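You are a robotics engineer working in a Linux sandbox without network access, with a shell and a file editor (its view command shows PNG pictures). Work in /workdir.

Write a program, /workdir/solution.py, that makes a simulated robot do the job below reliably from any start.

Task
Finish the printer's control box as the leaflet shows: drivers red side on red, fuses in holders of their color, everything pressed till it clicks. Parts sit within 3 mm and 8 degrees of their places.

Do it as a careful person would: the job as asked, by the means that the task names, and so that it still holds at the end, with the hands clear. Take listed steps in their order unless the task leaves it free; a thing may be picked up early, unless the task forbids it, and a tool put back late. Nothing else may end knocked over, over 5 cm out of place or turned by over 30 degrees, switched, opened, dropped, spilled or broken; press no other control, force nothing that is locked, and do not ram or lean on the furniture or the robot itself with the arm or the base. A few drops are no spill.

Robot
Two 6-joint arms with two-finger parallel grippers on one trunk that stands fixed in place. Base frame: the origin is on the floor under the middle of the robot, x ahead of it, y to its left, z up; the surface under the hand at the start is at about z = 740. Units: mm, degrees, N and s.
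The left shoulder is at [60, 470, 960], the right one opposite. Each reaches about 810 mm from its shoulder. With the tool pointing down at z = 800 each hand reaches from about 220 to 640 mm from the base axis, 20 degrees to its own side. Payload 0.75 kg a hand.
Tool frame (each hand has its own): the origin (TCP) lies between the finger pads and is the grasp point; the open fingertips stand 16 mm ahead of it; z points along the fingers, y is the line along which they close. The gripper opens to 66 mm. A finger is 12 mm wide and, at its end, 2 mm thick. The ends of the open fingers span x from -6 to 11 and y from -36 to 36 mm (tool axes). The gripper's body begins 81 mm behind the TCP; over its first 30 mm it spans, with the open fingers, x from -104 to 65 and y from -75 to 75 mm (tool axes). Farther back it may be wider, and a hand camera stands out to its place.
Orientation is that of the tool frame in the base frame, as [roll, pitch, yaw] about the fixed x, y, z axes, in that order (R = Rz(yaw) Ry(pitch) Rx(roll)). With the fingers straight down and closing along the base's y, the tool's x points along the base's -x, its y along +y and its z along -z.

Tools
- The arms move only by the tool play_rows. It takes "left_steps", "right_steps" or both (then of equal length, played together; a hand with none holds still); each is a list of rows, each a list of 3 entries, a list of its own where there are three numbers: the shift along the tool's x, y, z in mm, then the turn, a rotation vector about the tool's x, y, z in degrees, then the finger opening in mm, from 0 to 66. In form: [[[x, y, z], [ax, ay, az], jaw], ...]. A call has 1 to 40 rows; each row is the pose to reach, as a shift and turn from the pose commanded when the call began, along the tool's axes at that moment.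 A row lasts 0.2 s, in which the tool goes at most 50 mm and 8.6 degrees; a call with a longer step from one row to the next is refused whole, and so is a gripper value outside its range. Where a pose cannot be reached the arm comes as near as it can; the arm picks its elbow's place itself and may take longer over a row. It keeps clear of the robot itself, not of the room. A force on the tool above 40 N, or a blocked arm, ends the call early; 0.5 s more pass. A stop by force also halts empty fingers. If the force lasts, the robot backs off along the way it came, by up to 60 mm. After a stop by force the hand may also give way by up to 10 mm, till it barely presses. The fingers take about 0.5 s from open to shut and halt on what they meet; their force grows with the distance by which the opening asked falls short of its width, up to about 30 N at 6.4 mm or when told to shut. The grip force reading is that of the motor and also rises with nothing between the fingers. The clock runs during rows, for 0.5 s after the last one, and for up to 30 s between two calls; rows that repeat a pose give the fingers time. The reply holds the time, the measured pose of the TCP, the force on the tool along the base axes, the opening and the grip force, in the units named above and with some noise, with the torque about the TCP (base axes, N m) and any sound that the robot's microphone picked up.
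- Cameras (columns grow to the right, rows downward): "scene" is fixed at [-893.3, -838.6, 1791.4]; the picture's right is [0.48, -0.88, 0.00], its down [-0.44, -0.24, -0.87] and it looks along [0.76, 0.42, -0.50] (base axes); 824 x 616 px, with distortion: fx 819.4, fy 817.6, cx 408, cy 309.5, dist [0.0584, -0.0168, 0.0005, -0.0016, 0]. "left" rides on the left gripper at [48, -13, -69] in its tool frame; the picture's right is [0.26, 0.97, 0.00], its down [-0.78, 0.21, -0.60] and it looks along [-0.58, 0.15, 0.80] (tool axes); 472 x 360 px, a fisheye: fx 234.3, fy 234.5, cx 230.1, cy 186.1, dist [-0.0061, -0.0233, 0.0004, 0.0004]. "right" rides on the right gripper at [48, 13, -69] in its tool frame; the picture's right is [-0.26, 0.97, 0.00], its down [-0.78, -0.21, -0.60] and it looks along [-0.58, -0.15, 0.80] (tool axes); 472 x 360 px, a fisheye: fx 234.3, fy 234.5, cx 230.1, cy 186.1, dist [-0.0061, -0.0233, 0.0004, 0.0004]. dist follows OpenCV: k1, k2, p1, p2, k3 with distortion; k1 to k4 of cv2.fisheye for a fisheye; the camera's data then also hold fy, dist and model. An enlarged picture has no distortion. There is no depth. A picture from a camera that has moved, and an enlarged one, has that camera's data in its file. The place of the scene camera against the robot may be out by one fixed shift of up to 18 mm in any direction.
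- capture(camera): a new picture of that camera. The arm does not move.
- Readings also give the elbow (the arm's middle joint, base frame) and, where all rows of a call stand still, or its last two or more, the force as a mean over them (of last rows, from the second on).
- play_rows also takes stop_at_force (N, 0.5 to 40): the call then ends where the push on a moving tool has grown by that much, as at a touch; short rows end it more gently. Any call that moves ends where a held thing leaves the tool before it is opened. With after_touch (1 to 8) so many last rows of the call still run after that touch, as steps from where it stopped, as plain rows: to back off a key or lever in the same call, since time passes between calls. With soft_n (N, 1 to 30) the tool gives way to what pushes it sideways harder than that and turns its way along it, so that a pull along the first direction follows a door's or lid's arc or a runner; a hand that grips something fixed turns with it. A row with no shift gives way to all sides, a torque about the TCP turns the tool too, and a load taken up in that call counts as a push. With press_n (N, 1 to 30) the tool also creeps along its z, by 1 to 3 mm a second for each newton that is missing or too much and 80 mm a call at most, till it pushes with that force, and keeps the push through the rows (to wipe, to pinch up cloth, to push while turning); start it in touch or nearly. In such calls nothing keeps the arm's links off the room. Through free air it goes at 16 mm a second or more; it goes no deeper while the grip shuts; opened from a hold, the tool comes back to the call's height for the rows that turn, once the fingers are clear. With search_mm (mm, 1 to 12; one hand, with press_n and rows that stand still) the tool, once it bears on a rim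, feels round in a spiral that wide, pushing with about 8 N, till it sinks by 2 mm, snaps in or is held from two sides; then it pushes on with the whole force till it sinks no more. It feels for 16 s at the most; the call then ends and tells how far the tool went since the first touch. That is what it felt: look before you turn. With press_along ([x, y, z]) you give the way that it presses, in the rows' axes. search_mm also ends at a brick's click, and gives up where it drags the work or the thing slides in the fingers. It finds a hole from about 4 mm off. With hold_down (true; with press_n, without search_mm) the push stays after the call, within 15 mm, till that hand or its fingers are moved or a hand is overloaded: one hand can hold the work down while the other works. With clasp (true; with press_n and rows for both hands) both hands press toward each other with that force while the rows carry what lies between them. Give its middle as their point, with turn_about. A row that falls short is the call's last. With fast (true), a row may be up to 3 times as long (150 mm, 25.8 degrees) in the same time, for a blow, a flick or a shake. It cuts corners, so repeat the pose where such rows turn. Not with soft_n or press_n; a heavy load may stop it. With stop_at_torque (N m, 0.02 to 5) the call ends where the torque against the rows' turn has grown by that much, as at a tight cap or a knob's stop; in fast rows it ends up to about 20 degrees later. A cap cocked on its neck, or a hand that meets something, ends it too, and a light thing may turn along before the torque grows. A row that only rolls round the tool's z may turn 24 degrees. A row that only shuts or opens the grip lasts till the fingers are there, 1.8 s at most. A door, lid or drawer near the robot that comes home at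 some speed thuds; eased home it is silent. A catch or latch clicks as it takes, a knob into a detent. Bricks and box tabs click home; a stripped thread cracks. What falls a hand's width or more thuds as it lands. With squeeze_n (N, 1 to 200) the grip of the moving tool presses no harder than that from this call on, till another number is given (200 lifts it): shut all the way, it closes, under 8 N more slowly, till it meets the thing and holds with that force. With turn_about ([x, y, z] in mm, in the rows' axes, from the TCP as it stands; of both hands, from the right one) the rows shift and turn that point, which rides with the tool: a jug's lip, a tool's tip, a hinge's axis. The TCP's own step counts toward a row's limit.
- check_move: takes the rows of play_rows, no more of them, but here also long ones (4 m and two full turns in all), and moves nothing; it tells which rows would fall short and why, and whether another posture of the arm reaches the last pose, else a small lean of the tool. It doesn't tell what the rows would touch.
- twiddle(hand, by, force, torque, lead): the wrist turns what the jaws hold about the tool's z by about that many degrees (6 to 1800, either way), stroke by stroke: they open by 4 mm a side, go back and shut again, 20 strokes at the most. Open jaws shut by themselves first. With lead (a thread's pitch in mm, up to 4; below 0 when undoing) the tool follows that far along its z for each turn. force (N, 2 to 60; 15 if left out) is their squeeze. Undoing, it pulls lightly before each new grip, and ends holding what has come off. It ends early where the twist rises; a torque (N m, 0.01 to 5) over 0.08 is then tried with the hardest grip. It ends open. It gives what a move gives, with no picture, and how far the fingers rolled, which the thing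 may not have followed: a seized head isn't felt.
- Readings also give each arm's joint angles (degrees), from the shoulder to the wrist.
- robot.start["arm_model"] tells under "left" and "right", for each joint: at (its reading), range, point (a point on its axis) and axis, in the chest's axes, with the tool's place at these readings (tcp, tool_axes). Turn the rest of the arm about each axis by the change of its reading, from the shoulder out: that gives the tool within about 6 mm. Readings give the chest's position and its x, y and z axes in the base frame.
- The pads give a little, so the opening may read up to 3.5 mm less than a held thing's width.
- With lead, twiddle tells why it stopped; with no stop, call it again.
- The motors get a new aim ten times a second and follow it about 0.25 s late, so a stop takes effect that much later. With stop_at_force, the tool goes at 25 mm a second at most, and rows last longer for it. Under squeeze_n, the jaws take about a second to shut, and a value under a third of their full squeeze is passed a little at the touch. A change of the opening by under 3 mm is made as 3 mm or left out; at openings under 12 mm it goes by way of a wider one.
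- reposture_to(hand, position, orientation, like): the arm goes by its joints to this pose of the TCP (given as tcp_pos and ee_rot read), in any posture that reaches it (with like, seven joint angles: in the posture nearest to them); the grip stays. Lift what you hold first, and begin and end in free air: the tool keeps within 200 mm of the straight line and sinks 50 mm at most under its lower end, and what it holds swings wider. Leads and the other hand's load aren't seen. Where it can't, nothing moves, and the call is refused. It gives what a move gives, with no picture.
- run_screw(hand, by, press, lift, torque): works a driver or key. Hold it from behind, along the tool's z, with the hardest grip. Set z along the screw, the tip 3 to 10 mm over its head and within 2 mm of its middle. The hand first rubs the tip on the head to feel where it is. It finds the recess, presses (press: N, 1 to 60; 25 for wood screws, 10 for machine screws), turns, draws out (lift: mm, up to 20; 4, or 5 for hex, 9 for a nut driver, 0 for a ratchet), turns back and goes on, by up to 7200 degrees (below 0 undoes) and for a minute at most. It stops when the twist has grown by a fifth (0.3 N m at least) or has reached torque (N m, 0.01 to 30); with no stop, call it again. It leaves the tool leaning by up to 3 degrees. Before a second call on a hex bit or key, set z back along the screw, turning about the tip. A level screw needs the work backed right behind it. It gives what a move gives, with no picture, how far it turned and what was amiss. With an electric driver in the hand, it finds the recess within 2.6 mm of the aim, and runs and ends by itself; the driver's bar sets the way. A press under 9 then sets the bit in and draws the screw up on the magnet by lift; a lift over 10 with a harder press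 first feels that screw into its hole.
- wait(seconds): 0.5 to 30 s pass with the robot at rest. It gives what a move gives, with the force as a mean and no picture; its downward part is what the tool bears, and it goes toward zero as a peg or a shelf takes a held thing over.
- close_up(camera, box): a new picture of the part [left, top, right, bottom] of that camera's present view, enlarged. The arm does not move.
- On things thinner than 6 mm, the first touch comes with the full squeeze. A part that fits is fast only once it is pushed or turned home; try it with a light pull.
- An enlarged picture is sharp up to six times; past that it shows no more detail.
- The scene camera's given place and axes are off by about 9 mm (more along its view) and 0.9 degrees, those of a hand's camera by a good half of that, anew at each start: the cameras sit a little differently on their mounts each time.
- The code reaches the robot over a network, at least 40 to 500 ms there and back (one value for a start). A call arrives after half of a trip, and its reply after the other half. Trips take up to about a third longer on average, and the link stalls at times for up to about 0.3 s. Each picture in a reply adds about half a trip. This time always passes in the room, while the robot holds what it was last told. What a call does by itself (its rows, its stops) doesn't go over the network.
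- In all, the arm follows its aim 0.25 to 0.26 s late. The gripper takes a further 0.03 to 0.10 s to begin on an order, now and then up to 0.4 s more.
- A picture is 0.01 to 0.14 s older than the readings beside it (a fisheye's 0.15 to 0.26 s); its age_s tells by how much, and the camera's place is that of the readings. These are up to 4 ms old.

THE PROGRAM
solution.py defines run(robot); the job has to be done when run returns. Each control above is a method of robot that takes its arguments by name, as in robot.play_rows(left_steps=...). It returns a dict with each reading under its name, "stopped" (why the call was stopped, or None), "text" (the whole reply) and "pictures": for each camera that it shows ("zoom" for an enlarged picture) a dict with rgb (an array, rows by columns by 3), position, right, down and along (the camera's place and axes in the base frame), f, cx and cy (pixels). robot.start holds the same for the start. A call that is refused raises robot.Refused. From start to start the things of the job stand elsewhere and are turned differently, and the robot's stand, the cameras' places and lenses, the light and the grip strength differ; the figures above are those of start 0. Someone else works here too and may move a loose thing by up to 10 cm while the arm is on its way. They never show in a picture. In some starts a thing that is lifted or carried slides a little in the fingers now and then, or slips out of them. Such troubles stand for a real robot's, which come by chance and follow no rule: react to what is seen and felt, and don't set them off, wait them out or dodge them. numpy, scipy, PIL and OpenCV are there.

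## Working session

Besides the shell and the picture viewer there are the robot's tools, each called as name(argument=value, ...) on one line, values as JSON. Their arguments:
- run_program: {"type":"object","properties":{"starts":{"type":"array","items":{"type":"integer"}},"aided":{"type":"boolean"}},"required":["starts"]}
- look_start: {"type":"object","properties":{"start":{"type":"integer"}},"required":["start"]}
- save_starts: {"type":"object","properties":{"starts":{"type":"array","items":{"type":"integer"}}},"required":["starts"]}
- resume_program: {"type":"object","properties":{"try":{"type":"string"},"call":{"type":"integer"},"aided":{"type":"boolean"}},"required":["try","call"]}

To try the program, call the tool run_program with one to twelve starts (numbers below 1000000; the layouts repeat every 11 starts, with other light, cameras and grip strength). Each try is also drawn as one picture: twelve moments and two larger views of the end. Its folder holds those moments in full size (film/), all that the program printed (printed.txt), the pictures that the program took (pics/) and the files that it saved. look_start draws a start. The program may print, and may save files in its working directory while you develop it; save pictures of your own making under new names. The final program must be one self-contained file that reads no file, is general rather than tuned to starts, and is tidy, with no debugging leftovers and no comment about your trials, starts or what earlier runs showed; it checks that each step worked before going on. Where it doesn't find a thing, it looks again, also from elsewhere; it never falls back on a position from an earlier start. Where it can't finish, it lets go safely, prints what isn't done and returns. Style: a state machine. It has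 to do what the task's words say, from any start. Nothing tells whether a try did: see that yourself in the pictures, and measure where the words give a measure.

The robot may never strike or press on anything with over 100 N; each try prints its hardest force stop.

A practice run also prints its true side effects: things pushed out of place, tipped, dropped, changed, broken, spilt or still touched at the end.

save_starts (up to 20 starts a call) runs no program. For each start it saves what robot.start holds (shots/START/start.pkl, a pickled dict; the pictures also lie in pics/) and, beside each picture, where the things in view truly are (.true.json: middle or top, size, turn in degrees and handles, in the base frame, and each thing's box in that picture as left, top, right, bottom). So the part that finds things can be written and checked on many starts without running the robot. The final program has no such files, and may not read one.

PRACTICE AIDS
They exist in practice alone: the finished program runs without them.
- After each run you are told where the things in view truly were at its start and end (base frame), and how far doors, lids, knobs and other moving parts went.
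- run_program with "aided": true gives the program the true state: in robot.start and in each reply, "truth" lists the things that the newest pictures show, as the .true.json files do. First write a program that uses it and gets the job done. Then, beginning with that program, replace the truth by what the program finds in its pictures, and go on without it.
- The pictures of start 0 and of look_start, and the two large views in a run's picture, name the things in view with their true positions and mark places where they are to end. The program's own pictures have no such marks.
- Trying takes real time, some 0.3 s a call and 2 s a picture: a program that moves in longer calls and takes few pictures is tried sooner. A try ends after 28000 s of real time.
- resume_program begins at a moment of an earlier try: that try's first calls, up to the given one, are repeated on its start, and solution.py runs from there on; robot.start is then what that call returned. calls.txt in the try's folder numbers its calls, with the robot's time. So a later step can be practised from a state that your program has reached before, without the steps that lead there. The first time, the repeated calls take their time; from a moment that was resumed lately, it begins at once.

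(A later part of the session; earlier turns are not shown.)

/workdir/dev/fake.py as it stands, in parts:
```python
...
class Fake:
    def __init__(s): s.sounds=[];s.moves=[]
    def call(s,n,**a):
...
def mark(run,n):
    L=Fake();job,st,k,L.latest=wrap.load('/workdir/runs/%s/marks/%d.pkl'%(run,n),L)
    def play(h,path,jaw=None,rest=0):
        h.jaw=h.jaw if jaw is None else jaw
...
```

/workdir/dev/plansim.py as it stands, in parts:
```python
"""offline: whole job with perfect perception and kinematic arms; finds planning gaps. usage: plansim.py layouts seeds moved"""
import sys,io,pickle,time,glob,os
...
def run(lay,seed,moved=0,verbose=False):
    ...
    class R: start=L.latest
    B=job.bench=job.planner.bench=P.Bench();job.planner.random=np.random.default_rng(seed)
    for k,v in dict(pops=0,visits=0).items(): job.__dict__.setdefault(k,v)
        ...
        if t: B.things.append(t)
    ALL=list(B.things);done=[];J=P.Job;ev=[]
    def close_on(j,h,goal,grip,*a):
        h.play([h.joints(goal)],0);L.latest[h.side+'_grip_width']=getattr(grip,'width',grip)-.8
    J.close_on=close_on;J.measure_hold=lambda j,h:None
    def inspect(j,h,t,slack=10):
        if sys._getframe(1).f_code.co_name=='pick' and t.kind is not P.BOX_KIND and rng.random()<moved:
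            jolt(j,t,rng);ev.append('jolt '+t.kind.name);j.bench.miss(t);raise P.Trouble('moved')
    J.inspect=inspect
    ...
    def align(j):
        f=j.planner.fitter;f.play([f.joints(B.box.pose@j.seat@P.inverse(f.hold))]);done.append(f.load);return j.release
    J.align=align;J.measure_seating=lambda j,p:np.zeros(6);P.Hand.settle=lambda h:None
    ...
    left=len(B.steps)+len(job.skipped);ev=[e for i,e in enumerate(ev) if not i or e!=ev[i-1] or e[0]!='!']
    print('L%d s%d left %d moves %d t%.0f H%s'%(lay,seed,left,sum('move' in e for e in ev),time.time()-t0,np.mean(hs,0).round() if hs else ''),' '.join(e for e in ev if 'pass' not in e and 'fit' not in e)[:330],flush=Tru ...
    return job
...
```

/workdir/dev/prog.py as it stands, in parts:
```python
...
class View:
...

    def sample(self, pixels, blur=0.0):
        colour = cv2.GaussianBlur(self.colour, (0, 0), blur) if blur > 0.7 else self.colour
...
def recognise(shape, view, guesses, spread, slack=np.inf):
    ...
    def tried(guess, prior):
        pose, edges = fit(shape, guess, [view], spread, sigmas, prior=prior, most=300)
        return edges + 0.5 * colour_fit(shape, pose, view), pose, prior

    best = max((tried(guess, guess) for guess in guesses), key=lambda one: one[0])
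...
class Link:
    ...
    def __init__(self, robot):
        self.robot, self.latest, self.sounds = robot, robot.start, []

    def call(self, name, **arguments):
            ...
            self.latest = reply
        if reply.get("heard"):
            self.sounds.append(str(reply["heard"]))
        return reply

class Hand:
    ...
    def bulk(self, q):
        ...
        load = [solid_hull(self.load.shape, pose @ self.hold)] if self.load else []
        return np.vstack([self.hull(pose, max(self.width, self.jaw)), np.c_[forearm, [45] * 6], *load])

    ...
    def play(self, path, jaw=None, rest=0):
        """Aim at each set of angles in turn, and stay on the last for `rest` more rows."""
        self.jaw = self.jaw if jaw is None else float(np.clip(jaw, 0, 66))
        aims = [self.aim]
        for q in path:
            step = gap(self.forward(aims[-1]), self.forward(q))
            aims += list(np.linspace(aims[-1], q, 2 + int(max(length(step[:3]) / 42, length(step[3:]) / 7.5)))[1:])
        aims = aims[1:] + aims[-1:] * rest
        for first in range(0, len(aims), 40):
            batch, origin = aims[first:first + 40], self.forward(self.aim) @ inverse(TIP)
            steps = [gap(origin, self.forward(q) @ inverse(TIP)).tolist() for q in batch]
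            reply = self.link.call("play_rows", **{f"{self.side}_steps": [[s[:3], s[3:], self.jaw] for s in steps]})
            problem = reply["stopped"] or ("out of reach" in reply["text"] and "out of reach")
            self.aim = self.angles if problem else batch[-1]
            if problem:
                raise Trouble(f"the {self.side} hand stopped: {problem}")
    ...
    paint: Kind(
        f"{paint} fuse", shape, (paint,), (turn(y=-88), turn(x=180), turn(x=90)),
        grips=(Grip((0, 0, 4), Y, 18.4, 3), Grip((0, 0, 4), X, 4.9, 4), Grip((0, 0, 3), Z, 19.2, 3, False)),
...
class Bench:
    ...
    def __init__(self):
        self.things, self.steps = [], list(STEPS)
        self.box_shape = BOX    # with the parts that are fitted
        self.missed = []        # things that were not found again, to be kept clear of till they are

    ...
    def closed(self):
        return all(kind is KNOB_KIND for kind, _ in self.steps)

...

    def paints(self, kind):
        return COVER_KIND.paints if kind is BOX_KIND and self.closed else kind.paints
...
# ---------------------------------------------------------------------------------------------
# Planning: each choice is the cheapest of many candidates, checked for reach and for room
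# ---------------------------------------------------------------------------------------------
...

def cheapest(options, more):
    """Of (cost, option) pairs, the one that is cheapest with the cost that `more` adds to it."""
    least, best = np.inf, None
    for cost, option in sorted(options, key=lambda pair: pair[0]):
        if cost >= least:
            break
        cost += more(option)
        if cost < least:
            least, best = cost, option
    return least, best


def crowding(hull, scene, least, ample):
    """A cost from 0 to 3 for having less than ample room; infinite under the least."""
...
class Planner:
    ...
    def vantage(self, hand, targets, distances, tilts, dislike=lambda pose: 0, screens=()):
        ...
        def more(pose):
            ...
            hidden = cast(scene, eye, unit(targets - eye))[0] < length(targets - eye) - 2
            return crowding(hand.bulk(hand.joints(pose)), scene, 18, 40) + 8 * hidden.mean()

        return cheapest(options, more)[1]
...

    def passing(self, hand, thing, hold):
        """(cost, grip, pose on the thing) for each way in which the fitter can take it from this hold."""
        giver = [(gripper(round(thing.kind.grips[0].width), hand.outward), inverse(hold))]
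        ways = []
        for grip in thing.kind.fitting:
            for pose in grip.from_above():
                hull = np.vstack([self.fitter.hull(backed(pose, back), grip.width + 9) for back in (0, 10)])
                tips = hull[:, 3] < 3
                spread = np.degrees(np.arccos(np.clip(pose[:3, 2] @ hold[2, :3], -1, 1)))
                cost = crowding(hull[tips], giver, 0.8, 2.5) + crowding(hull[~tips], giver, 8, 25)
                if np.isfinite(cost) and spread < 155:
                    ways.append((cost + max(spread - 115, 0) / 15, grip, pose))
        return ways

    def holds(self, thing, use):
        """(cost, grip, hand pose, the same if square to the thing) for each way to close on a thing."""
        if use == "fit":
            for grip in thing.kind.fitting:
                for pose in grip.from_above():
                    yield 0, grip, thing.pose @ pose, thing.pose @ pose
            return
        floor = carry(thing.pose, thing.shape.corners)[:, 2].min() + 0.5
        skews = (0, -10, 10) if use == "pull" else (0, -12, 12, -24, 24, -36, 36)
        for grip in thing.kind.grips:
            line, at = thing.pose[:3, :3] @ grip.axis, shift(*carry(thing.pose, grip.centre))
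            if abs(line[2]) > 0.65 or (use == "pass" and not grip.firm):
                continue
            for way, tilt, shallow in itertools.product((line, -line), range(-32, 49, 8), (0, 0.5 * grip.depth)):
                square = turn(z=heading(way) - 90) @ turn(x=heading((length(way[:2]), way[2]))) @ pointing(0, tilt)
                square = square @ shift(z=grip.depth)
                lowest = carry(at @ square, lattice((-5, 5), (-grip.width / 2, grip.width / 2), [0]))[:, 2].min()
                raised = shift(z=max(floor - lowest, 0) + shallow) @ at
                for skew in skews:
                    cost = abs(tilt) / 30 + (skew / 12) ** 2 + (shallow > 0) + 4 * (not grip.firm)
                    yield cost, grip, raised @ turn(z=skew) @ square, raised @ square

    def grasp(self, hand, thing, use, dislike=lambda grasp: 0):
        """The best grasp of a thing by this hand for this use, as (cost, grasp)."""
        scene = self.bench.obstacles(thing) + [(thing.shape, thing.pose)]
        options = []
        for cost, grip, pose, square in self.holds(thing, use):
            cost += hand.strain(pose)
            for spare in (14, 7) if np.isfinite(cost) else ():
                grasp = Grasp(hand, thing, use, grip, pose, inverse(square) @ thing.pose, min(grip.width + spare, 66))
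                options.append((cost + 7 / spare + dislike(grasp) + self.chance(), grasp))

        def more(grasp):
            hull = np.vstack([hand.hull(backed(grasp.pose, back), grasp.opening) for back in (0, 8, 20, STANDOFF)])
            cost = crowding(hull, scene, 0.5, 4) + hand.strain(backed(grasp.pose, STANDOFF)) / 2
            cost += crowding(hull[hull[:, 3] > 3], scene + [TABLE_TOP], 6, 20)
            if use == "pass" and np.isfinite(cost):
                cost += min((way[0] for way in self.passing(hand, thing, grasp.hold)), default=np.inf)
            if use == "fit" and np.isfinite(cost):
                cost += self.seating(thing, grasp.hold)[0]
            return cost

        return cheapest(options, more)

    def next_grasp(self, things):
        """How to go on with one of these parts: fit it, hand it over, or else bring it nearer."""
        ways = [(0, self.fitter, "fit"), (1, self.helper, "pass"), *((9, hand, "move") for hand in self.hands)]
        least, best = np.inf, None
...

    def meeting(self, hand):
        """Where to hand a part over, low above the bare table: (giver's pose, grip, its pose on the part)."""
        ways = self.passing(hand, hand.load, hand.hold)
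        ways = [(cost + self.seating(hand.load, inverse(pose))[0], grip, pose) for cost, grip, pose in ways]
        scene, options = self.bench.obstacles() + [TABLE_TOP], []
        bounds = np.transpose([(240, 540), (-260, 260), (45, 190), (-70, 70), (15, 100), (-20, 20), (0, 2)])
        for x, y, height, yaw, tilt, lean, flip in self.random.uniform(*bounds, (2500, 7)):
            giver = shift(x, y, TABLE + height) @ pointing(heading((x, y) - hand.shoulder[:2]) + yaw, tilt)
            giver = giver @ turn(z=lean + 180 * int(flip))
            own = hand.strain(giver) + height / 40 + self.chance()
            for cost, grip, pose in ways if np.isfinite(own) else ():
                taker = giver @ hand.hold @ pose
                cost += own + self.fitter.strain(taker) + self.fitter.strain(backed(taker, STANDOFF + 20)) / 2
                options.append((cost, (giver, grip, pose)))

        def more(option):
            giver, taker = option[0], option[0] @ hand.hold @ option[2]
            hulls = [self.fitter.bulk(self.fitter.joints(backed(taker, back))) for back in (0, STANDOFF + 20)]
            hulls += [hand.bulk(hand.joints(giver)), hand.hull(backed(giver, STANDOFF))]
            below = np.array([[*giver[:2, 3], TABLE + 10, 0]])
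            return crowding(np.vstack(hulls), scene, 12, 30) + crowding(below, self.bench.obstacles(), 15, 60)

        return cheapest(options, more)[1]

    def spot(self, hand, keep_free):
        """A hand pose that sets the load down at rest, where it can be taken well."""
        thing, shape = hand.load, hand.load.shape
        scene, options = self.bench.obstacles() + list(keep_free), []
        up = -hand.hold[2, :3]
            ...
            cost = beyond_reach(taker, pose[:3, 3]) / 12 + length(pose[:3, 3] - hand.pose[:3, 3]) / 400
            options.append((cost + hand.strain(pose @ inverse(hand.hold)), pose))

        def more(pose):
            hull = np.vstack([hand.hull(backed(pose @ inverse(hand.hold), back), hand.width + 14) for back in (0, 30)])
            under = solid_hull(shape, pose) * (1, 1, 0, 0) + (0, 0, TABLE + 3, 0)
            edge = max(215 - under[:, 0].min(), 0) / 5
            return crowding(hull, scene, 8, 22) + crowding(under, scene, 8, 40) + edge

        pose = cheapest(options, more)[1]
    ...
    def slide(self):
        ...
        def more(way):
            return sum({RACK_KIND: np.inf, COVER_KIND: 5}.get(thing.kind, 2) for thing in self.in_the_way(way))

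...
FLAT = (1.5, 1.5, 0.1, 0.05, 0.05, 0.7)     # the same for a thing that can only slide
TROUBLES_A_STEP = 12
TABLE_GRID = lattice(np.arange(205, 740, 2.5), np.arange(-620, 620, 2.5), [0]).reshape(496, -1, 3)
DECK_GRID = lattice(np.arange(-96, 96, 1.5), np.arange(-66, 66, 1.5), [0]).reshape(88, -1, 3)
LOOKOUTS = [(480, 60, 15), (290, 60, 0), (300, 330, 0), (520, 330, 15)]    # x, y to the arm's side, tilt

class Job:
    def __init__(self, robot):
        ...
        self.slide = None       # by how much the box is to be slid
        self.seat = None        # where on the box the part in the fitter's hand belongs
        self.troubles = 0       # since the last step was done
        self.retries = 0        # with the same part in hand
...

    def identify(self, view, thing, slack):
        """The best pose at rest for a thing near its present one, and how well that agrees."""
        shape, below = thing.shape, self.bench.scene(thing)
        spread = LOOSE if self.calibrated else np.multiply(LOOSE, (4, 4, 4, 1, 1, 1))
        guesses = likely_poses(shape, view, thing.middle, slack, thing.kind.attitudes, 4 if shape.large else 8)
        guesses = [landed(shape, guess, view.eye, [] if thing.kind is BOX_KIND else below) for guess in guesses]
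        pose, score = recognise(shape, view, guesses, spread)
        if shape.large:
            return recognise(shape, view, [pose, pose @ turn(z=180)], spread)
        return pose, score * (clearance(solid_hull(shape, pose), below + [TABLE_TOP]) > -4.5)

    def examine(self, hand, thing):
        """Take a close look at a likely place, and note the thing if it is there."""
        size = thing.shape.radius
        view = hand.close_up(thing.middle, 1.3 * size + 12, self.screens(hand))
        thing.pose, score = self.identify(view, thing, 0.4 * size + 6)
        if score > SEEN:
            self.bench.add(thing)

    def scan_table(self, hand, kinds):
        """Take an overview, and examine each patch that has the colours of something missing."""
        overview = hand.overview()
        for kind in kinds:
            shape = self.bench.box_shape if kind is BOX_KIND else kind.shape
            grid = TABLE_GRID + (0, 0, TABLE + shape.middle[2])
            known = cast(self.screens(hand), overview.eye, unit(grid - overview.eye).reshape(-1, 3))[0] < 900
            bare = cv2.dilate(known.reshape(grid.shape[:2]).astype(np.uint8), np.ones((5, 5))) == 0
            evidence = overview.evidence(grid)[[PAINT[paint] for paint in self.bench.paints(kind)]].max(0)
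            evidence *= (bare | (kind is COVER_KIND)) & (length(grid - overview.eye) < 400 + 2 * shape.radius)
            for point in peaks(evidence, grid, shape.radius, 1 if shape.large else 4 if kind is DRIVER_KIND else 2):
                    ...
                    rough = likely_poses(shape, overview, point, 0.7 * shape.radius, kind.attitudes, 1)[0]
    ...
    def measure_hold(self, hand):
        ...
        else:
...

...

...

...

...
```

```bash
cd /workdir/dev; cat > e1.py <<'E'
from ed import *
# ---- vision
redef('c_vision','landed','''def landings(shape, pose, eye, scene):
    """Slide a pose along the line of sight. Gives where it rests on the table, and on a thing of the scene."""
    sight = unit(carry(pose, shape.middle) - eye)
    pose = shift(*sight * (TABLE - carry(pose, shape.corners)[:, 2].min()) / sight[2]) @ pose
    back = 100 / -sight[2]
    while scene and back > 0:
        room = clearance(solid_hull(shape, shift(*-sight * back) @ pose), scene)
        if room < -1.5:
            return [pose, shift(*-sight * back) @ pose]
        back -= max(room, 0.7)
    return [pose]
''')
sub('c_vision','''        return edges + 0.5 * colour_fit(shape, pose, view), pose, prior
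''','''        astray = length(pose[:3, 3] - guesses[0][:3, 3]) / slack
        return edges + 0.5 * colour_fit(shape, pose, view) - 0.08 * astray, pose, prior
''')
sub('c_vision','''    def sample(self,''','''    def exposure(self, shape, pose):
        """The share of a posed shape that no screen hides."""
        way = carry(pose, shape.points) - self.eye
        return np.mean(cast(self.screens, self.eye, unit(way))[0] > length(way) - 2)

    def sample(self,''')
# ---- arm
sub('d_arm','''        self.jaw = self.jaw if jaw is None else float(np.clip(jaw, 0, 66))
        aims = [self.aim]
''','''        aims = [self.aim]
''')
sub('d_arm','''        """Aim at each set of angles in turn, and stay on the last for `rest` more rows."""''','''        """Aim at each set of angles in turn. Then stay there for `rest` more rows, and set the fingers."""''')
sub('d_arm','''        aims = aims[1:] + aims[-1:] * rest
        for first in range(0, len(aims), 40):
            batch, origin = aims[first:first + 40], self.forward(self.aim) @ inverse(TIP)
            steps = [gap(origin, self.forward(q) @ inverse(TIP)).tolist() for q in batch]
            reply = self.link.call("play_rows", **{f"{self.side}_steps": [[s[:3], s[3:], self.jaw] for s in steps]})
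            problem = reply["stopped"] or ("out of reach" in reply["text"] and "out of reach")
            self.aim = self.angles if problem else batch[-1]
''','''        jaw = self.jaw if jaw is None else float(np.clip(jaw, 0, 66))
        rows = [(q, self.jaw) for q in aims[1:]] + [(aims[-1], jaw)] * rest
        for first in range(0, len(rows), 40):
            batch, origin = rows[first:first + 40], self.forward(self.aim) @ inverse(TIP)
            steps = [[*gap(origin, self.forward(q) @ inverse(TIP)).reshape(2, 3).tolist(), gape] for q, gape in batch]
            reply = self.link.call("play_rows", **{f"{self.side}_steps": steps})
            problem = reply["stopped"] or ("out of reach" in reply["text"] and "out of reach")
            self.aim, self.jaw = self.angles if problem else batch[-1][0], batch[-1][1]
''')
sub('d_arm','''        self.aim = self.angles
        pose = self.forward''','''        self.aim = self.angles + SAG
        pose = self.forward''')
sub('d_arm','''self.hull(pose, max(self.width, self.jaw))''','''self.hull(pose)''')
sub('d_arm','''        self.robot, self.latest, self.sounds = robot, robot.start, []
''','''        self.robot, self.latest = robot, robot.start
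        self.clicked = self.popped = False      # whether a catch was heard to take, or to let go
''')
sub('d_arm','''        if reply.get("heard"):
            self.sounds.append(str(reply["heard"]))
''','''        heard = str(reply.get("heard"))
        self.clicked |= "snap" in heard or "click" in heard
        self.popped |= "pop" in heard
''')
# ---- bench
sub('e_bench','''(turn(y=-88), turn(x=180), turn(x=90)),''','''(turn(y=-88), turn(x=180), turn(x=90), turn()),''')
sub('e_bench','''        self.box_shape = BOX    # with the parts that are fitted
''','''        self.fitted = []        # the steps that are done
''')
sub('e_bench','''    def paints(self, kind):''','''    def assembly(self, without=None):
        """The shape of the box with the parts that are fitted."""
        return Shape(BOX.solids + [(carry(step[1], rings), paint) for step in self.fitted if step is not without
                                   for rings, paint in step[0].shape.solids])

    def paints(self, kind):''')
redef('e_bench','fit','''    def fit(self, part):
        """The present step is done with this part."""
        self.things.remove(part)
        self.fitted.append(self.steps.pop(0))
        self.box.shape = self.assembly()

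    def unfit(self, step):
        """This step has to be done again, before the others."""
        self.fitted = [other for other in self.fitted if other is not step]
        self.steps.insert(0, step)
        self.box.shape = self.assembly()
''')
sub('b_shapes','''    def joined(self, other, pose):
        return Shape(self.solids + [(carry(pose, rings), paint) for rings, paint in other.solids])

''','')
# ---- plan
redef('f_plan','cheapest','''def cheapest(options, more):
    """Of (cost, option) pairs, the one that is cheapest with the further costs that `more` yields for it."""
    least, best = np.inf, None
    for cost, option in sorted(options, key=lambda pair: pair[0]):
        if cost >= least:
            break
        for cost in itertools.accumulate(more(option), initial=cost):
            if cost >= least:
                break
        else:
            least, best = cost, option
    return least, best
''')
sub('f_plan','''            return crowding(hand.bulk(hand.joints(pose)), scene, 18, 40) + 8 * hidden.mean()
''','''            yield 8 * hidden.mean()
            yield crowding(hand.bulk(hand.joints(pose)), scene, 18, 40)
''')
redef('f_plan','passing','''    def passing(self, hand, thing, hold):
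        """(cost, grasp in the thing's frame) for each way in which the fitter can take it from this hold."""
        giver = [(gripper(round(thing.kind.grips[0].width), hand.outward), inverse(hold))]
        ways = []
        for grip, spare in itertools.product(thing.kind.fitting, (16, 12, 9)):
            for pose in grip.from_above():
                grasp = Grasp(self.fitter, thing, "fit", grip, pose, inverse(pose), grip.width + spare)
                hull = np.vstack([self.fitter.hull(backed(pose, back), grasp.opening) for back in (0, 10)])
                tips = hull[:, 3] < 3
                spread = np.degrees(np.arccos(np.clip(pose[:3, 2] @ hold[2, :3], -1, 1)))
                cost = crowding(hull[tips], giver, 0.8, 2.5) + crowding(hull[~tips], giver, 8, 25)
                if np.isfinite(cost) and spread < 155:
                    ways.append((cost + max(spread - 115, 0) / 15 + (16 - spare) / 3.5, grasp))
        return ways
''')
redef('f_plan','holds','''    def holds(self, thing, use):
        """(cost, grip, hand pose, the same if square to the thing, skew) for each way to close on a thing."""
        if use == "fit":
            for grip in thing.kind.fitting:
                for pose in grip.from_above():
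                    yield 0, grip, thing.pose @ pose, thing.pose @ pose, 0
            return
        floor = carry(thing.pose, thing.shape.corners)[:, 2].min() + 0.5
        skews = (0, -10, 10) if use == "pull" else (0, -12, 12, -24, 24, -36, 36)
        offsets = [(0, 0), (0, 0.5)]
        if use == "move":
            offsets += [(0, 1.3), (0, 2.2), *itertools.product((-0.2, 0.2, -0.45, 0.45), (0, 0.5, 1.3))]
        for grip in thing.kind.grips:
            line, at = thing.pose[:3, :3] @ grip.axis, shift(*carry(thing.pose, grip.centre))
            if abs(line[2]) > 0.65 or (use == "pass" and not grip.firm):
                continue
            across = unit(np.cross(line, UP)) * thing.shape.radius
            for way, tilt in itertools.product((line, -line), range(-48, 49, 8)):
                square = turn(z=heading(way) - 90) @ turn(x=heading((length(way[:2]), way[2]))) @ pointing(0, tilt)
                square = square @ shift(z=grip.depth)
                lowest = carry(at @ square, lattice((-5, 5), (-grip.width / 2, grip.width / 2), [0]))[:, 2].min()
                skewed = [(skew, turn(z=skew) @ square) for skew in skews]
                for aside, shallow in offsets:
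                    raised = shift(*aside * across + UP * (max(floor - lowest, 0) + shallow * grip.depth)) @ at
                    cost = abs(tilt) / 30 + 2 * shallow + 7 * abs(aside) + 4 * (not grip.firm)
                    for skew, pose in skewed:
                        yield cost + (skew / 12) ** 2, grip, raised @ pose, raised @ square, skew
''')
redef('f_plan','grasp','''    def grasp(self, hand, thing, use, dislike=lambda grasp: 0):
        """The best grasp of a thing by this hand for this use, as (cost, grasp)."""
        scene = self.bench.obstacles(thing) + [(thing.shape, thing.pose)]
        options = []
        for cost, grip, pose, square, skew in self.holds(thing, use):
            for spare in (14, 7) if length(carry(pose, WRIST) - hand.shoulder) < STRETCH else ():
                opening = min(grip.width + spare + abs(skew) / 3, 66)
                grasp = Grasp(hand, thing, use, grip, pose, inverse(square) @ thing.pose, opening)
                options.append((cost + 7 / spare + self.chance(), grasp))

        def more(grasp):
            yield hand.strain(grasp.pose) + dislike(grasp)
            pad = carry(grasp.pose, (0, -grasp.opening, -2))
            yield 0 if use != "move" or thing.shape.cast(thing.pose, pad, grasp.pose[None, :3, 1])[0] < 99 else np.inf
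            yield hand.strain(backed(grasp.pose, STANDOFF)) / 2
            hull = np.vstack([hand.hull(backed(grasp.pose, back), grasp.opening) for back in (0, 8, 20, STANDOFF)])
            yield crowding(hull, scene, 0.5, 4)
            yield crowding(hull[hull[:, 3] > 3], scene + [TABLE_TOP], 6, 20)
            if use == "pass":
                yield min((cost for cost, _ in self.passing(hand, thing, grasp.hold)), default=np.inf)
            if use == "fit":
                yield self.seating(thing, grasp.hold)[0]

        return cheapest(options, more)
''')
redef('f_plan','meeting','''    def meeting(self, hand):
        """Where to hand a part over, low above the bare table: (giver's pose, fitter's grasp on the part)."""
        fitter, scene = self.fitter, self.bench.obstacles()
        ways = {}
        for cost, grasp in sorted(self.passing(hand, hand.load, hand.hold), key=lambda way: -way[0]):
            both = np.r_[hand.hull(shift()), fitter.hull(hand.hold @ grasp.pose, grasp.opening)]
            ways[grasp.pose.tobytes()] = cost + self.seating(hand.load, grasp.hold)[0], grasp, both
        options, now = [], hand.angles
        bounds = np.transpose([(260, 560), (-280, 280), (-70, 70), (15, 90), (-20, 20), (0, 2), (0, 1)])
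        for x, y, yaw, tilt, lean, flip, rise in self.random.uniform(*bounds, (4000, 7)):
            attitude = pointing(heading((x, y) - hand.shoulder[:2]) + yaw, tilt) @ turn(z=lean + 180 * int(flip))
            for cost, grasp, both in ways.values():
                height = max(24 - (both[:, :3] @ attitude[2, :3] - both[:, 3]).min(), 40) + 90 * rise ** 3
                cost += height / 20 + max(360 - x, 0) / 50 + self.chance()
                options.append((cost, (shift(x, y, TABLE + height) @ attitude, grasp)))

        def more(option):
            giver, taker = option[0], option[0] @ hand.hold @ option[1].pose
            yield hand.strain(giver)
            yield fitter.strain(taker) + fitter.strain(backed(taker, STANDOFF + 20)) / 2
            yield np.abs(hand.joints(giver) - now).max() / 150
            yield crowding(np.array([[*giver[:2, 3], TABLE + 10, 0]]), scene, 15, 60)
            hulls = [fitter.bulk(fitter.joints(backed(taker, back))) for back in (0, STANDOFF + 20)]
            hulls += [hand.bulk(hand.joints(giver)), hand.hull(backed(giver, STANDOFF))]
            yield crowding(np.vstack(hulls), scene, 12, 30) + crowding(np.vstack(hulls), [TABLE_TOP], 15, 22)

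        return cheapest(options, more)[1]
''')
sub('f_plan','''            options.append((cost + hand.strain(pose @ inverse(hand.hold)), pose))

        def more(pose):
''','''            options.append((cost + max(320 - x, 0) / 80, pose))

        def more(pose):
            yield hand.strain(pose @ inverse(hand.hold))
''')
sub('f_plan','''            return crowding(hull, scene, 8, 22) + crowding(under, scene, 8, 40) + edge
''','''            yield crowding(hull, scene, 8, 22) + crowding(under, scene, 8, 40) + edge
''')
sub('f_plan','''            return sum({RACK_KIND''','''            yield sum({RACK_KIND''')
# ---- job
sub('g_job','''        self.seat = None  ''','''        self.discord = 0 * UP   # by how much the fitter and the helper differ on where the box is
        self.seat = None  ''')
sub('g_job','''LOOKOUTS =''','''TUMBLED = [turn(*vector) for vector in Rotation.random(900, 0).as_rotvec(degrees=True)]
LOOKOUTS =''')
redef('g_job','close_on','''    def close_on(self, grasp, goal):
        """Go in from a little way back and shut the fingers; they must meet what was expected."""
        hand, width = grasp.hand, grasp.grip.width
        hand.line_up(backed(goal, 20), goal[:3, 2], 0.9)
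        hand.glide(goal)
        short = gap(hand.pose, goal)[2]
        if short > 1:
            hand.glide(goal)
            if gap(hand.pose, goal)[2] > max(short - 0.6, 1):
                hand.relax()
        hand.grip(0)
        least, most = (0.5 * width, grasp.opening - 2) if grasp.use == "move" else (0.75 * width - 1, 1.15 * width + 2)
        if not least < hand.width < most:
            raise Trouble(f"the {hand.side} hand closed to {hand.width:.1f} mm, not {width:.1f} mm")
''')
redef('g_job','identify','''    def identify(self, view, thing, slack):
        """The best pose for a thing near its present one, at rest or leaning, and how well that agrees."""
        shape, others = thing.shape, [] if thing.kind is BOX_KIND else self.bench.scene(thing)

        def room(pose):
            return clearance(solid_hull(shape, pose), others) if others else np.inf

        def guesses(attitudes, count):
            return [pose for guess in likely_poses(shape, view, thing.middle, slack, attitudes, count)
                    for pose in landings(shape, guess, view.eye, others)
                    if room(pose) > -4.5 and view.exposure(shape, pose) > 0.4]

        def judged(poses, spread, doubt=0.0):
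            if not poses:
                return thing.pose, 0
            pose, score = recognise(shape, view, poses, spread)
            sunk = min(room(pose), clearance(solid_hull(shape, pose), [TABLE_TOP])) < -4.5
            return pose, 0 if sunk and not shape.large else score * min(2 * view.exposure(shape, pose), 1) - doubt

        if shape.large:
            spread = LOOSE if self.calibrated else np.multiply(LOOSE, (4, 4, 4, 1, 1, 1))
            pose = judged(guesses(thing.kind.attitudes, 4), spread)[0]
            return judged([pose, pose @ turn(z=180)], spread)
        found = [judged(guesses(thing.kind.attitudes, 8), LOOSE)]
        if found[0][1] < SEEN + 0.3 and room(thing.pose) < slack:
            leaning = [pose for pose in guesses(TUMBLED, 14) if room(pose) < 3]
            found.append(judged(leaning, (3, 3, 3, 12, 12, 12), 0.04))
        return max(found, key=lambda one: one[1])
''')
sub('g_job','self.bench.box_shape if','self.bench.assembly() if')
sub('g_job','landed(shape, rough, overview.eye, [])','landings(shape, rough, overview.eye, [])[0]')
sub('g_job','''        pose, score = follow(shape, pose, view, 7, 4, () if shape.large else swings)
''','''        if shape.large:
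            swings = [turn(z=yaw) @ pose for yaw in range(-36, 37, 6)]
        pose, score = follow(shape, pose, view, 6 + shape.radius / 15, 4, swings)
''')
sub('g_job','''        seen = [follow(box.shape, levelled(box.pose), view.behind(part.shape, part.pose), 8, 0.5) for view in views]
        if min(score for _, score in seen) < SEEN - 0.12:
            raise Trouble("the box can't be made out")
        box.pose = seen[0][0]
        views[1].move(box.pose @ inverse(seen[1][0]))
''','''        own, other = (view.behind(part.shape, part.pose) for view in views)
        seen, seen_score = follow(box.shape, levelled(shift(*-self.discord) @ box.pose), other, 8, 0.5)
        pose, score = follow(box.shape, levelled(shift(*self.discord) @ seen), own, 6, 0.5)
        if min(score, seen_score) < SEEN - 0.12:
            raise Trouble("the box can't be made out")
        box.pose, self.discord = pose, 0.6 * (pose - seen)[:3, 3]
        views[1].move(pose @ inverse(seen))
''')
sub('g_job','''        if not bench.steps or (self.skipped''','''        if self.link.popped and bench.fitted and bench.box:
            return self.audit
        if not bench.steps or (self.skipped''')
sub('g_job','''    def parts(self):''','''    def audit(self):
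        """A catch was heard to let go: find the fitted part that is no longer home, if there is one."""
        bench, box = self.bench, self.bench.box
        hand, pose = next(self.lookouts_on(box.top))
        self.go_alone(hand, pose, 66)
        self.inspect(hand, box, 25)
        self.link.popped = False
        lifts = []
        for step in bench.fitted:
            (kind, seat), rest = step, bench.assembly(step)
            if bench.closed and kind not in (COVER_KIND, KNOB_KIND):
                continue
            view = hand.close_up((box.pose @ seat)[:3, 3], kind.shape.radius + 30, self.screens(hand, box))
            pose = follow(rest, box.pose, view.behind(kind.shape, box.pose @ seat), 4, 0.5)[0]
            guesses = [pose @ seat @ shift(z=z) for z in (1.5, 3)]
            found, score = best_fit(kind.shape, pose @ seat, guesses, [view.behind(rest, pose)], UPRIGHT)
            lifts.append((gap(pose @ seat, found)[2] + 30 * max(SEEN - score, 0), step))
        lift, (kind, seat) = worst = max(lifts, key=lambda pair: pair[0])
        if lift > 0.6:
            bench.unfit(worst[1])
            bench.add(Thing(kind, box.pose @ seat @ shift(z=1.2), kind.shape))
            raise Trouble(f"a {kind.name} has come loose")
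        return self.choose

    def parts(self):''')
sub('g_job','''TROUBLES_A_STEP =''','''UPRIGHT = (0.1, 0.1, 3, 0.5, 0.5, 0.3)      # and for one that can only rise
TROUBLES_A_STEP =''')
sub('g_job','self.close_on(hand, grasp.pose, grasp.grip)','self.close_on(grasp, grasp.pose)')
sub('g_job','''        giver, grip, on_part = meeting
''','''        giver, grasp = meeting
''')
sub('g_job','helper.hold @ on_part, STANDOFF), grip.width + 9)','helper.hold @ grasp.pose, STANDOFF), grasp.opening)')
sub('g_job','self.close_on(fitter, pose @ on_part, grip)','self.close_on(grasp, pose @ grasp.pose)')
sub('g_job','''carry(hold, grip.centre)[1]) @ hold
        self.let_go(helper, 10)
        self.measure_hold(fitter)
        self.retries = 0
        return self.offer''','''carry(hold, grasp.grip.centre)[1]) @ hold
        self.let_go(helper, 10)
        self.measure_hold(fitter)
        self.retries = 0
        return self.offer if carry(fitter.hold, grasp.grip.centre)[2] < 1.5 else self.set_down''')
sub('g_job','''        self.link.sounds.clear()
        start = fitter.angles''','''        self.link.clicked = False
        start = fitter.angles''')
sub('g_job','''            if self.link.sounds:
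                break''','''            if self.link.clicked:
                break''')
sub('g_job','if not self.link.sounds:','if not self.link.clicked:')
sub('g_job','''        self.link.sounds.clear()
        part.pose = bench''','''        part.pose = bench''')
sub('g_job','(0.6 if self.link.sounds else 2):\n','(0.6 if self.link.popped else 2):\n')
sub('g_job','bench.fit(part, self.seat)','bench.fit(part)')
sub('g_job','''            if hand.load is None and hand.jaw == 0:
''','''            if hand.load is None and hand.jaw == 0 and hand.width > 1:
''')
# ---- dev tools
import re
s=open('wrap.py').read()
s=s.replace("%(CALLS[0],a[0].side,P.gap(a[1],a[0].pose),a[0].width,F(a[0])))","%(CALLS[0],a[0].hand.side,P.gap(a[1],a[0].hand.pose),a[0].hand.width,F(a[0].hand))+' op %.0f'%a[0].opening)")
a=s.index("        for h in job.hands: h.__dict__");b=s.index("    else: job=P.Job")
s=s[:a]+"        upgrade(job)\n"+s[b:]
s=s.replace("def run(robot,","""def upgrade(job):
    B=job.bench;job.__dict__.setdefault('discord',0*P.UP)
    if 'fitted' not in B.__dict__: B.fitted=P.STEPS[:8-len(B.steps)];B.steps=P.STEPS[8-len(B.steps):]
    if B.box: B.box.shape=B.assembly()
def run(robot,""")
open('wrap.py','w').write(s)
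s=open('fake.py').read()
s=s.replace("s.sounds=[];","s.clicked=s.popped=False;").replace("    def play(h,","    wrap.upgrade(job)\n    def play(h,")
open('fake.py','w').write(s)
s=open('plansim.py').read()
s=s.replace("""    def close_on(j,h,goal,grip,*a):
        h.play([h.joints(goal)],0);L.latest[h.side+'_grip_width']=getattr(grip,'width',grip)-.8""","""    def close_on(j,g,goal):
        h=g.hand;h.play([h.joints(goal)],0);L.latest[h.side+'_grip_width']=g.grip.width-.8;ops.append(g.opening-g.grip.width) if sys._getframe(1).f_code.co_name=='hand_over' else 0""").replace("done=[];","done=[];ops=[];").replace("np.mean(hs,0).round() if hs else ''","(np.r_[np.mean(hs,0),min(ops),np.mean(ops)].round().astype(int)) if hs else ''")
open('plansim.py','w').write(s)
E
python3 e1.py && ../build.sh && export OMP_NUM_THREADS=1 && (timeout 570 python3 plansim.py "range(0,6)" "[0]" 0 > /tmp/a.txt 2>&1 & timeout 570 python3 plansim.py "range(6,11)" "[0]" 0 > /tmp/b.txt 2>&1; wait); cat /tmp/a.txt /tmp/b.txt
```

```text
L0 s0 left 0 moves 3 t19 H[64 31 16 16] rmove:kno rmove:dri rmove:dri rpull:box
L1 s0 left 0 moves 2 t52 H[84 26 16 16] rpull:box rmove:red lmove:kno
L2 s0 left 0 moves 1 t15 H[70 25 16 16] rmove:dri rpull:box
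L3 s0 left 0 moves 3 t21 H[67 22 16 16] rmove:dri rmove:kno rpull:box rmove:red
L4 s0 left 0 moves 3 t25 H[71 26 16 16] rmove:kno rmove:kno rmove:cov rpull:box
L5 s0 left 0 moves 7 t63 H[72 32 16 16] lpull:box lmove:dri lmove:dri lmove:dri lmove:dri lmove:red lmove:yel rmove:cov
L6 s0 left 0 moves 2 t14 H[74 27 16 16] lmove:red rmove:cov
L7 s0 left 0 moves 6 t71 H[61 26 16 16] lmove:dri lpull:box lmove:dri lmove:red lmove:yel rmove:cov rmove:kno
L8 s0 left 0 moves 3 t20 H[70 24 16 16] rmove:kno rmove:cov rpull:box lmove:red
L9 s0 left 0 moves 2 t16 H[69 29 16 16] rmove:cov rpull:box rmove:kno
L10 s0 left 0 moves 1 t14 H[64 28 16 16] rmove:kno rpull:box
```

```bash
cd /workdir/dev; cat > e1.py <<'E'
from ed import *
sub('d_arm','''        self.clicked |= "snap" in heard or "click" in heard
''','''        self.clicked = (self.clicked or "snap" in heard or "click" in heard) and "pop" not in heard
''')
sub('e_bench','return all(kind is KNOB_KIND for kind, _ in self.steps)','return any(kind is COVER_KIND for kind, _ in self.fitted)')
sub('e_bench','''    def paints(self, kind):''','''    def seat_under(self, part):
        """The present step's seat, turned to suit, if this part stands in it or on its rim."""
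        for yaw in part.kind.turns:
            seat = self.steps[0][1] @ turn(z=yaw)
            miss = gap(self.box.pose @ seat, part.pose)
            if length(miss[:2]) < 6 and miss[2] < part.kind.entry + 3 and length(miss[3:]) < 13:
                return seat
        return None

    def paints(self, kind):''')
sub('g_job','''        if self.link.popped and bench.fitted and bench.box:
''','''        self.link.popped &= bool(bench.fitted)
        if self.link.popped and bench.box:
''')
sub('g_job','''or not self.parts():
            return self.search
        if self.holder is None''','''or not self.parts() or self.clue is not None:
            return self.search
        if self.holder is None''')
sub('g_job','''        things = self.bench.things + [hand.load for hand in self.hands if hand.load]
        return [thing for thing in things if thing.kind in [kind for kind, _ in self.bench.steps[:1]]]
''','''        things = self.bench.things + [hand.load for hand in self.hands if hand.load]
        return [thing for thing in things if thing.kind in [kind for kind, _ in self.bench.steps[:1]]]
''')
sub('g_job','''        planner, box, parts = self.planner, self.bench.box, self.parts()
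''','''        planner, box = self.planner, self.bench.box
        parts = [part for part in self.parts() if part.middle[2] > TABLE + BOARD_TOP] or self.parts()
''')
sub('g_job','''        hand.draw(35 * UP)
        self.measure_hold(hand)
''','''        if use != "fit" or self.bench.seat_under(thing) is None:
            hand.draw(35 * UP)
            self.measure_hold(hand)
''')
sub('g_job','''        self.troubles = 0  ''','''        self.standing = False   # whether it stood there already when it was gripped
        self.troubles = 0  ''')
redef('g_job','offer','''    def offer(self):
        """Bring the part over its seat, and the helper's camera beside it."""
        planner, box = self.planner, self.bench.box
        fitter, helper, part = planner.fitter, planner.helper, planner.fitter.load
        part.pose = fitter.pose @ fitter.hold
        self.seat = self.bench.seat_under(part)
        self.standing, self.link.clicked = self.seat is not None, False
        if not self.standing:
            cost, self.seat = planner.seating(part, fitter.hold)
            if not np.isfinite(cost):
                raise Trouble(f"the {part.kind.name} can't reach its seat as it is held")
            lift = max(SHAFT_TOP + 18 - self.seat[2, 3], 85 * part.shape.large)
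            self.go_alone(fitter, shift(z=lift) @ box.pose @ self.seat @ inverse(fitter.hold))
        self.go(helper, planner.watch(part, box.pose @ self.seat), 66)
        if not (self.standing and part.shape.large):
            self.inspect(helper, box, 12)
        return self.align
''')
sub('g_job','''        if kind is COVER_KIND:
            self.measure_seating(part)
''','''        if self.standing:
            if self.stays_in(self.measure_seating(part)):
                return self.press
            self.standing = False
        elif kind is COVER_KIND:
            self.measure_seating(part)
''')
sub('g_job','''            miss = self.measure_seating(part)
        if miss[2] < snug + 1.2 and length(miss[:2]) < part.kind.play + 0.5:
            return True
        fitter.draw(15 * UP)
        return False
''','''            miss = self.measure_seating(part)
        return self.stays_in(miss)

    def stays_in(self, miss):
        """Leave the part where it is if it has gone in as far as its catch, or else lift it off."""
        fitter, kind = self.planner.fitter, self.planner.fitter.load.kind
        inside = self.link.clicked or (miss[2] < kind.snug + 1.2 and length(miss[:2]) < kind.play + 0.5)
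        if not inside:
            fitter.draw(15 * UP)
        return inside
''')
sub('g_job','''        self.link.clicked = False
        start = fitter.angles''','''        start = fitter.angles''')
sub('g_job','''        if not self.link.clicked:
            raise Trouble(f"the {part.kind.name} did not click")
        part.pose = fitter.pose @ fitter.hold
''','''        if not self.link.clicked and not self.standing:
            raise Trouble(f"the {part.kind.name} did not click")
''')
sub('g_job','(0.6 if self.link.popped else 2)','(2 if self.link.clicked else 0.7)')
sub('g_job','''                self.clue, hand.load = hand.pose[:3, 3], None
''','''                self.clue, hand.load = carry(hand.pose @ hand.hold, hand.load.shape.middle), None
''')
s=open('wrap.py').read()
s=s.replace("def upgrade(job):","""TRUTH={}
def truth(r):
    for d in r.get('truth') or ():
        if any(k in d['name'] for k in('driver','fuse','knob','cover','control')):
            c=np.array(d['centre']);k=(d['name'],*np.round(c/2))
            if k not in TRUTH and TRUTH.get('on'): log('   TRUE',d['name'],c,'yaw',d['yaw'],'tilt',d['tilt'])
            TRUTH[k]=1
def inject(steps,seed):
    rng=np.random.default_rng(seed);A=P.Job.align;R=P.Job.release;seen=set();popped=set()
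    def align(j):
        n=len(j.bench.fitted);f=j.planner.fitter
        if n in steps and n not in seen:
            seen.add(n);k=f.load.kind;off=rng.normal(0,rng.choice([1,3,10]),2);z=rng.uniform(k.entry+2,k.entry+(14 if rng.random()<.6 else 40))
            if f.load.shape.large: off=off.clip(-4,4);z=max(z,25)
            f.line_up(P.shift(*off,z)@j.bench.box.pose@j.seat@P.inverse(f.hold),-P.UP,9,1);log('   INJECT drop',k.name,off,'z %.0f'%z);TRUTH['on']=1
            t,f.load=f.load,None;f.grip(f.width+12);f.draw(30*P.UP);f.load=t;f.grip(0)
        TRUTH['on']=0
        return A(j)
    def release(j):
        n=len(j.bench.fitted);f=j.planner.fitter
        if -n in steps and n and n not in popped:
            popped.add(n);part=f.load;log('   INJECT pop');TRUTH['on']=1;f.draw(5*P.UP,force=3);f.relax();part.pose=j.bench.box.pose@j.seat;j.bench.add(part);j.let_go(f);j.bench.fit(part);j.link.popped=True;return j.choose
        return R(j)
    P.Job.align=align;P.Job.release=release
def upgrade(job):
    job.__dict__.setdefault('standing',False)""").replace("def run(robot,mark=None,","def run(robot,drops=None,mark=None,").replace("    J[0]=job\n","    J[0]=job\n    if drops:\n        seed=int(robot.start['pictures']['scene']['rgb'].sum());inject(drops[seed%len(drops)],seed)\n").replace("    if r.get('heard')","    truth(r)\n    if r.get('heard')")
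open('wrap.py','w').write(s)
s=open('plansim.py').read()
s=s.replace("done.append(f.load);return","done.append(f.load);L.clicked=True;return")
open('plansim.py','w').write(s)
E
python3 e1.py && ../build.sh && export OMP_NUM_THREADS=1 && (timeout 570 python3 plansim.py "[0,1,2,3,4,5]" "[1,2]" 0.25 > /tmp/a.txt 2>&1 & timeout 570 python3 plansim.py "[6,7,8,9,10]" "[1,2,3]" 0.25 > /tmp/b.txt 2>&1; wait); cat /tmp/a.txt /tmp/b.txt | sed 's/jolt [a-z ]*[a-z] //g' | cut -c1-250
```

```text
L0 s1 left 0 moves 4 t24 H[70 31 16 16] rmove:kno rmove:dri rmove:dri rpull:box rmove:dri fuse
L0 s2 left 5 moves 3 t48 H[59 24 16 16] rmove:kno rmove:dri rmove:dri rpull:box !plan: no way to get at the driver
L1 s1 left 0 moves 5 t38 H[68 27 16 16] rpull:box lmove:dri rmove:red lmove:kno lmove:kno rmove:kno
L1 s2 left 0 moves 6 t131 H[68 26 16 16] rpull:box lmove:dri rmove:red lmove:kno lmove:kno lmove:kno lmove:kno
L2 s1 left 0 moves 1 t12 H[66 26 16 16] rmove:dri rpull:box cover
L2 s2 left 0 moves 2 t38 H[85 28 16 16] rmove:dri rpull:box lmove:dri knob
L3 s1 left 0 moves 4 t15 H[68 21 16 16] rmove:kno rmove:dri rpull:box rmove:red rmove:red
L3 s2 left 3 moves 4 t33 H[107  24  16  16] lmove:dri rmove:dri lmove:dri lmove:yel lpull:box !plan: no way to get at the yellow fuse
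L4 s1 left 0 moves 10 t160 H[81 36 16 16] lmove:dri lmove:dri lmove:dri lpull:box lmove:dri lmove:dri lmove:red lmove:yel rmove:cov rmove:kno rmove:kno knob
L6 s1 left 0 moves 17 t124 H[73 25 16 16] lmove:yel lmove:dri lpull:box lmove:dri lmove:dri lmove:dri lmove:dri lmove:dri lmove:dri lmove:dri lmove:red lmove:red lmove:red lmove:yel rmove:cov rmove:cov rmove:kno rmove:kno
L6 s2 left 0 moves 4 t15 H[103  25  16  16] lmove:red lmove:yel lmove:yel rmove:cov
L6 s3 left 0 moves 4 t14 H[84 24 16 16] lmove:red lmove:red lmove:red rmove:cov jolt cover
L7 s1 left 8 moves 5 t12 H rmove:kno rmove:kno rmove:dri rmove:dri rmove:cov !plan: no way to get at the driver
L7 s2 left 8 moves 5 t8 H rmove:kno rmove:kno rmove:dri rmove:dri rmove:cov !plan: no way to get at the driver
L7 s3 left 8 moves 5 t15 H rmove:kno rmove:kno rmove:dri rmove:dri rmove:cov !plan: no way to get at the driver
L8 s1 left 0 moves 3 t17 H[78 24 16 16] rmove:kno rmove:cov rpull:box lmove:red knob
L8 s2 left 0 moves 3 t18 H[75 23 16 16] rmove:kno rmove:cov rpull:box lmove:red knob
L8 s3 left 0 moves 3 t16 H[74 25 16 16] rmove:kno rmove:cov rpull:box lmove:red
L9 s1 left 0 moves 4 t17 H[70 26 16 16] rmove:kno rpull:box lmove:dri rmove:dri rmove:kno
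L9 s2 left 0 moves 2 t13 H[74 29 16 16] rmove:cov rpull:box rmove:kno
L9 s3 left 0 moves 2 t13 H[84 27 16 16] rmove:cov rpull:box rmove:kno
L10 s1 left 0 moves 1 t13 H[73 32 16 16] rmove:kno rpull:box knob
L10 s2 left 0 moves 1 t12 H[65 29 16 16] rmove:kno rpull:box
L10 s3 left 0 moves 1 t13 H[65 30 16 16] rmove:kno rpull:box fuse
```

```bash
cd /workdir/dev; sed -i "s/    B=job.bench=/    job.grasp=job.slide=None;B=job.bench=/; s/ev.append('jolt '+t.kind.name)/ev.append('~')/" plansim.py; export OMP_NUM_THREADS=1 && (timeout 570 python3 plansim.py "[0,1,2,3,4,5]" "[1,2]" 0.15 > /tmp/a.txt 2>&1 & timeout 570 python3 plansim.py "[6,7,8,9,10]" "[1,2,3]" 0.15 > /tmp/b.txt 2>&1; wait); cat /tmp/a.txt /tmp/b.txt | sed 's/move:/./g' | cut -c1-220
```

```text
L0 s1 left 0 moves 4 t19 H[57 30 16 16] r.kno r.dri r.dri ~ rpull:box ~ ~ ~ r.dri ~ ~
L0 s2 left 5 moves 3 t39 H[59 24 16 16] r.kno r.dri r.dri ~ rpull:box ~ !plan: no way to get at the driver
L1 s1 left 0 moves 3 t51 H[68 27 16 16] rpull:box ~ l.dri r.red l.kno
L1 s2 left 0 moves 4 t76 H[72 26 16 16] rpull:box ~ ~ l.dri r.red l.kno l.kno
L2 s1 left 0 moves 1 t12 H[66 26 16 16] r.dri rpull:box ~ ~
L2 s2 left 0 moves 1 t12 H[74 24 16 16] r.dri rpull:box ~
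L3 s1 left 0 moves 3 t16 H[74 20 16 16] r.kno r.dri rpull:box r.red
L3 s2 left 0 moves 3 t16 H[73 23 16 16] r.kno r.dri rpull:box ~ ~ r.red ~
L4 s1 left 0 moves 3 t20 H[67 29 16 16] r.kno r.kno r.cov rpull:box ~
L4 s2 left 0 moves 3 t20 H[64 30 16 16] r.kno r.kno r.cov rpull:box ~
L5 s1 left 0 moves 2 t14 H[66 29 16 16] r.cov r.cov ~ rpull:box
L5 s2 left 0 moves 2 t49 H[68 27 16 16] r.cov r.cov rpull:box ~
L6 s1 left 0 moves 2 t12 H[87 23 16 16] l.red r.cov
L6 s2 left 0 moves 3 t14 H[103  22  16  16] ~ l.red ~ l.yel r.cov ~
L6 s3 left 0 moves 3 t17 H[82 23 16 16] l.red ~ l.red r.cov ~ ~
L7 s1 left 0 moves 8 t66 H[62 22 16 16] l.dri lpull:box ~ ~ l.dri l.dri ~ l.dri l.red l.yel r.cov r.kno
L7 s2 left 0 moves 9 t86 H[55 25 16 16] l.dri lpull:box ~ l.dri l.dri l.red ~ l.red l.yel r.cov r.kno ~ r.kno ~
L7 s3 left 0 moves 10 t83 H[67 27 16 16] l.dri lpull:box ~ ~ l.dri ~ l.dri r.dri l.dri l.red l.yel ~ l.yel r.cov r.kno
L8 s1 left 0 moves 3 t16 H[78 24 16 16] r.kno r.cov rpull:box l.red ~ ~ ~ ~
L8 s2 left 0 moves 3 t16 H[70 23 16 16] r.kno r.cov rpull:box ~ l.red
L8 s3 left 0 moves 3 t15 H[74 25 16 16] r.kno r.cov ~ rpull:box l.red
L9 s1 left 0 moves 2 t14 H[68 26 16 16] r.kno ~ rpull:box r.kno
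L9 s2 left 0 moves 2 t12 H[77 28 16 16] r.cov rpull:box ~ r.kno ~
L9 s3 left 0 moves 2 t15 H[89 28 16 16] r.cov rpull:box ~ r.kno
L10 s1 left 0 moves 1 t13 H[62 30 16 16] r.kno rpull:box ~
L10 s2 left 0 moves 1 t14 H[65 29 16 16] r.kno rpull:box
L10 s3 left 0 moves 1 t13 H[63 30 16 16] r.kno rpull:box ~ ~ ~ ~
```

```bash
cd /workdir/dev; cat > t1.py <<'E'
from plansim import *
for s in range(33,44):
    job,st,L=mark('036_start%d'%s,0);print(s,job.hands[0].shoulder,job.hands[1].shoulder)
print([(d['name'][:9],d['centre'][:2]) for d in LAY[5]])
job=run(0,2,.15,True)
for t in job.bench.things: print(t.kind.name,brief(t.pose))
E
python3 t1.py | cut -c1-330
```

```text
33 [ 60.1 470.1 960.1] [  60.1 -469.9  960.1]
34 [ 60.1 470.2 960. ] [  60.1 -469.8  960. ]
35 [ 60.  470.1 959.9] [  60.  -469.9  959.9]
36 [ 60.1 470.  960.1] [  60.1 -470.   960.1]
37 [ 60.  470.  959.9] [  60.  -470.   959.9]
38 [ 59.9 470.2 959.9] [  59.9 -469.8  959.9]
39 [ 60.  469.9 959.9] [  60.  -470.1  959.9]
40 [ 60.  470.1 960.1] [  60.  -469.9  960.1]
41 [ 60.  469.9 960.1] [  60.  -470.1  960.1]
42 [ 60.1 470.1 960. ] [  60.1 -469.9  960. ]
43 [ 59.9 470.1 960. ] [  59.9 -469.9  960. ]
[('control b', [477.0, 75.0]), ('stepper d', [628.0, 420.0]), ('stepper d', [588.0, 377.0]), ('stepper d', [388.0, 380.0]), ('stepper d', [612.0, 127.0]), ('red fuse', [631.0, 56.0]), ('yellow fu', [617.0, 258.0]), ('box cover', [525.0, -169.0]), ('menu knob', [280.0, -40.0]), ('fuse rack', [647.0, 305.0]), ('stepper d', [587.0,
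rmove:kno (427.5 -227.6 745.1 | -180.0 0.0 -134.0) tilt 0 skew 0 24.4 [-180.8  -85.4    0. ]
rmove:dri (499.4 -108.6 740.9 | 180.0 0.0 154.9) tilt 0 skew 0 20.4 [-180.8  -85.4    0. ]
rmove:dri (420.1 -114.6 740.9 | 180.0 0.0 138.2) tilt 0 skew 0 20.4 [-180.8  -85.4    0. ]
rpull:box (598.1 -109.1 791.8 | 180.0 24.0 177.9) tilt 24 skew 0 16.85 [-189.9  -89.7    0. ]
lpass:dri (348.5 11.0 739.4 | -180.0 0.0 106.4) tilt 0 skew 0 20.4 None
lpass:dri (484.5 88.3 741.2 | 180.0 8.0 146.4) tilt 8 skew 0 20.4 None
lpass:dri (302.7 69.9 740.9 | -180.0 0.0 -118.9) tilt 0 skew 0 20.4 None
lpass:dri (580.5 104.6 741.9 | 180.0 16.0 157.1) tilt 16 skew 0 20.4 None
L0 s2 left 5 moves 3 t40 H[59 24 16 16] rmove:kno rmove:dri rmove:dri ~ rpull:box ~ !plan: no way to get at the driver
box (405.8 -200.2 735.9 | 2.3 1.9 86.0)
red fuse (590.0 166.9 742.6 | 0.0 -88.0 -141.7)
yellow fuse (491.7 133.2 742.6 | 0.0 -88.0 178.3)
cover (550.6 -367.1 740.0 | 0.0 0.0 26.0)
rack (646.4 104.3 740.0 | 0.0 0.0 -89.7)
knob (385.7 -374.2 738.6 | 0.0 0.0 -76.1)
driver (393.4 -200.8 748.4 | 180.0 -76.4 -30.5)
```

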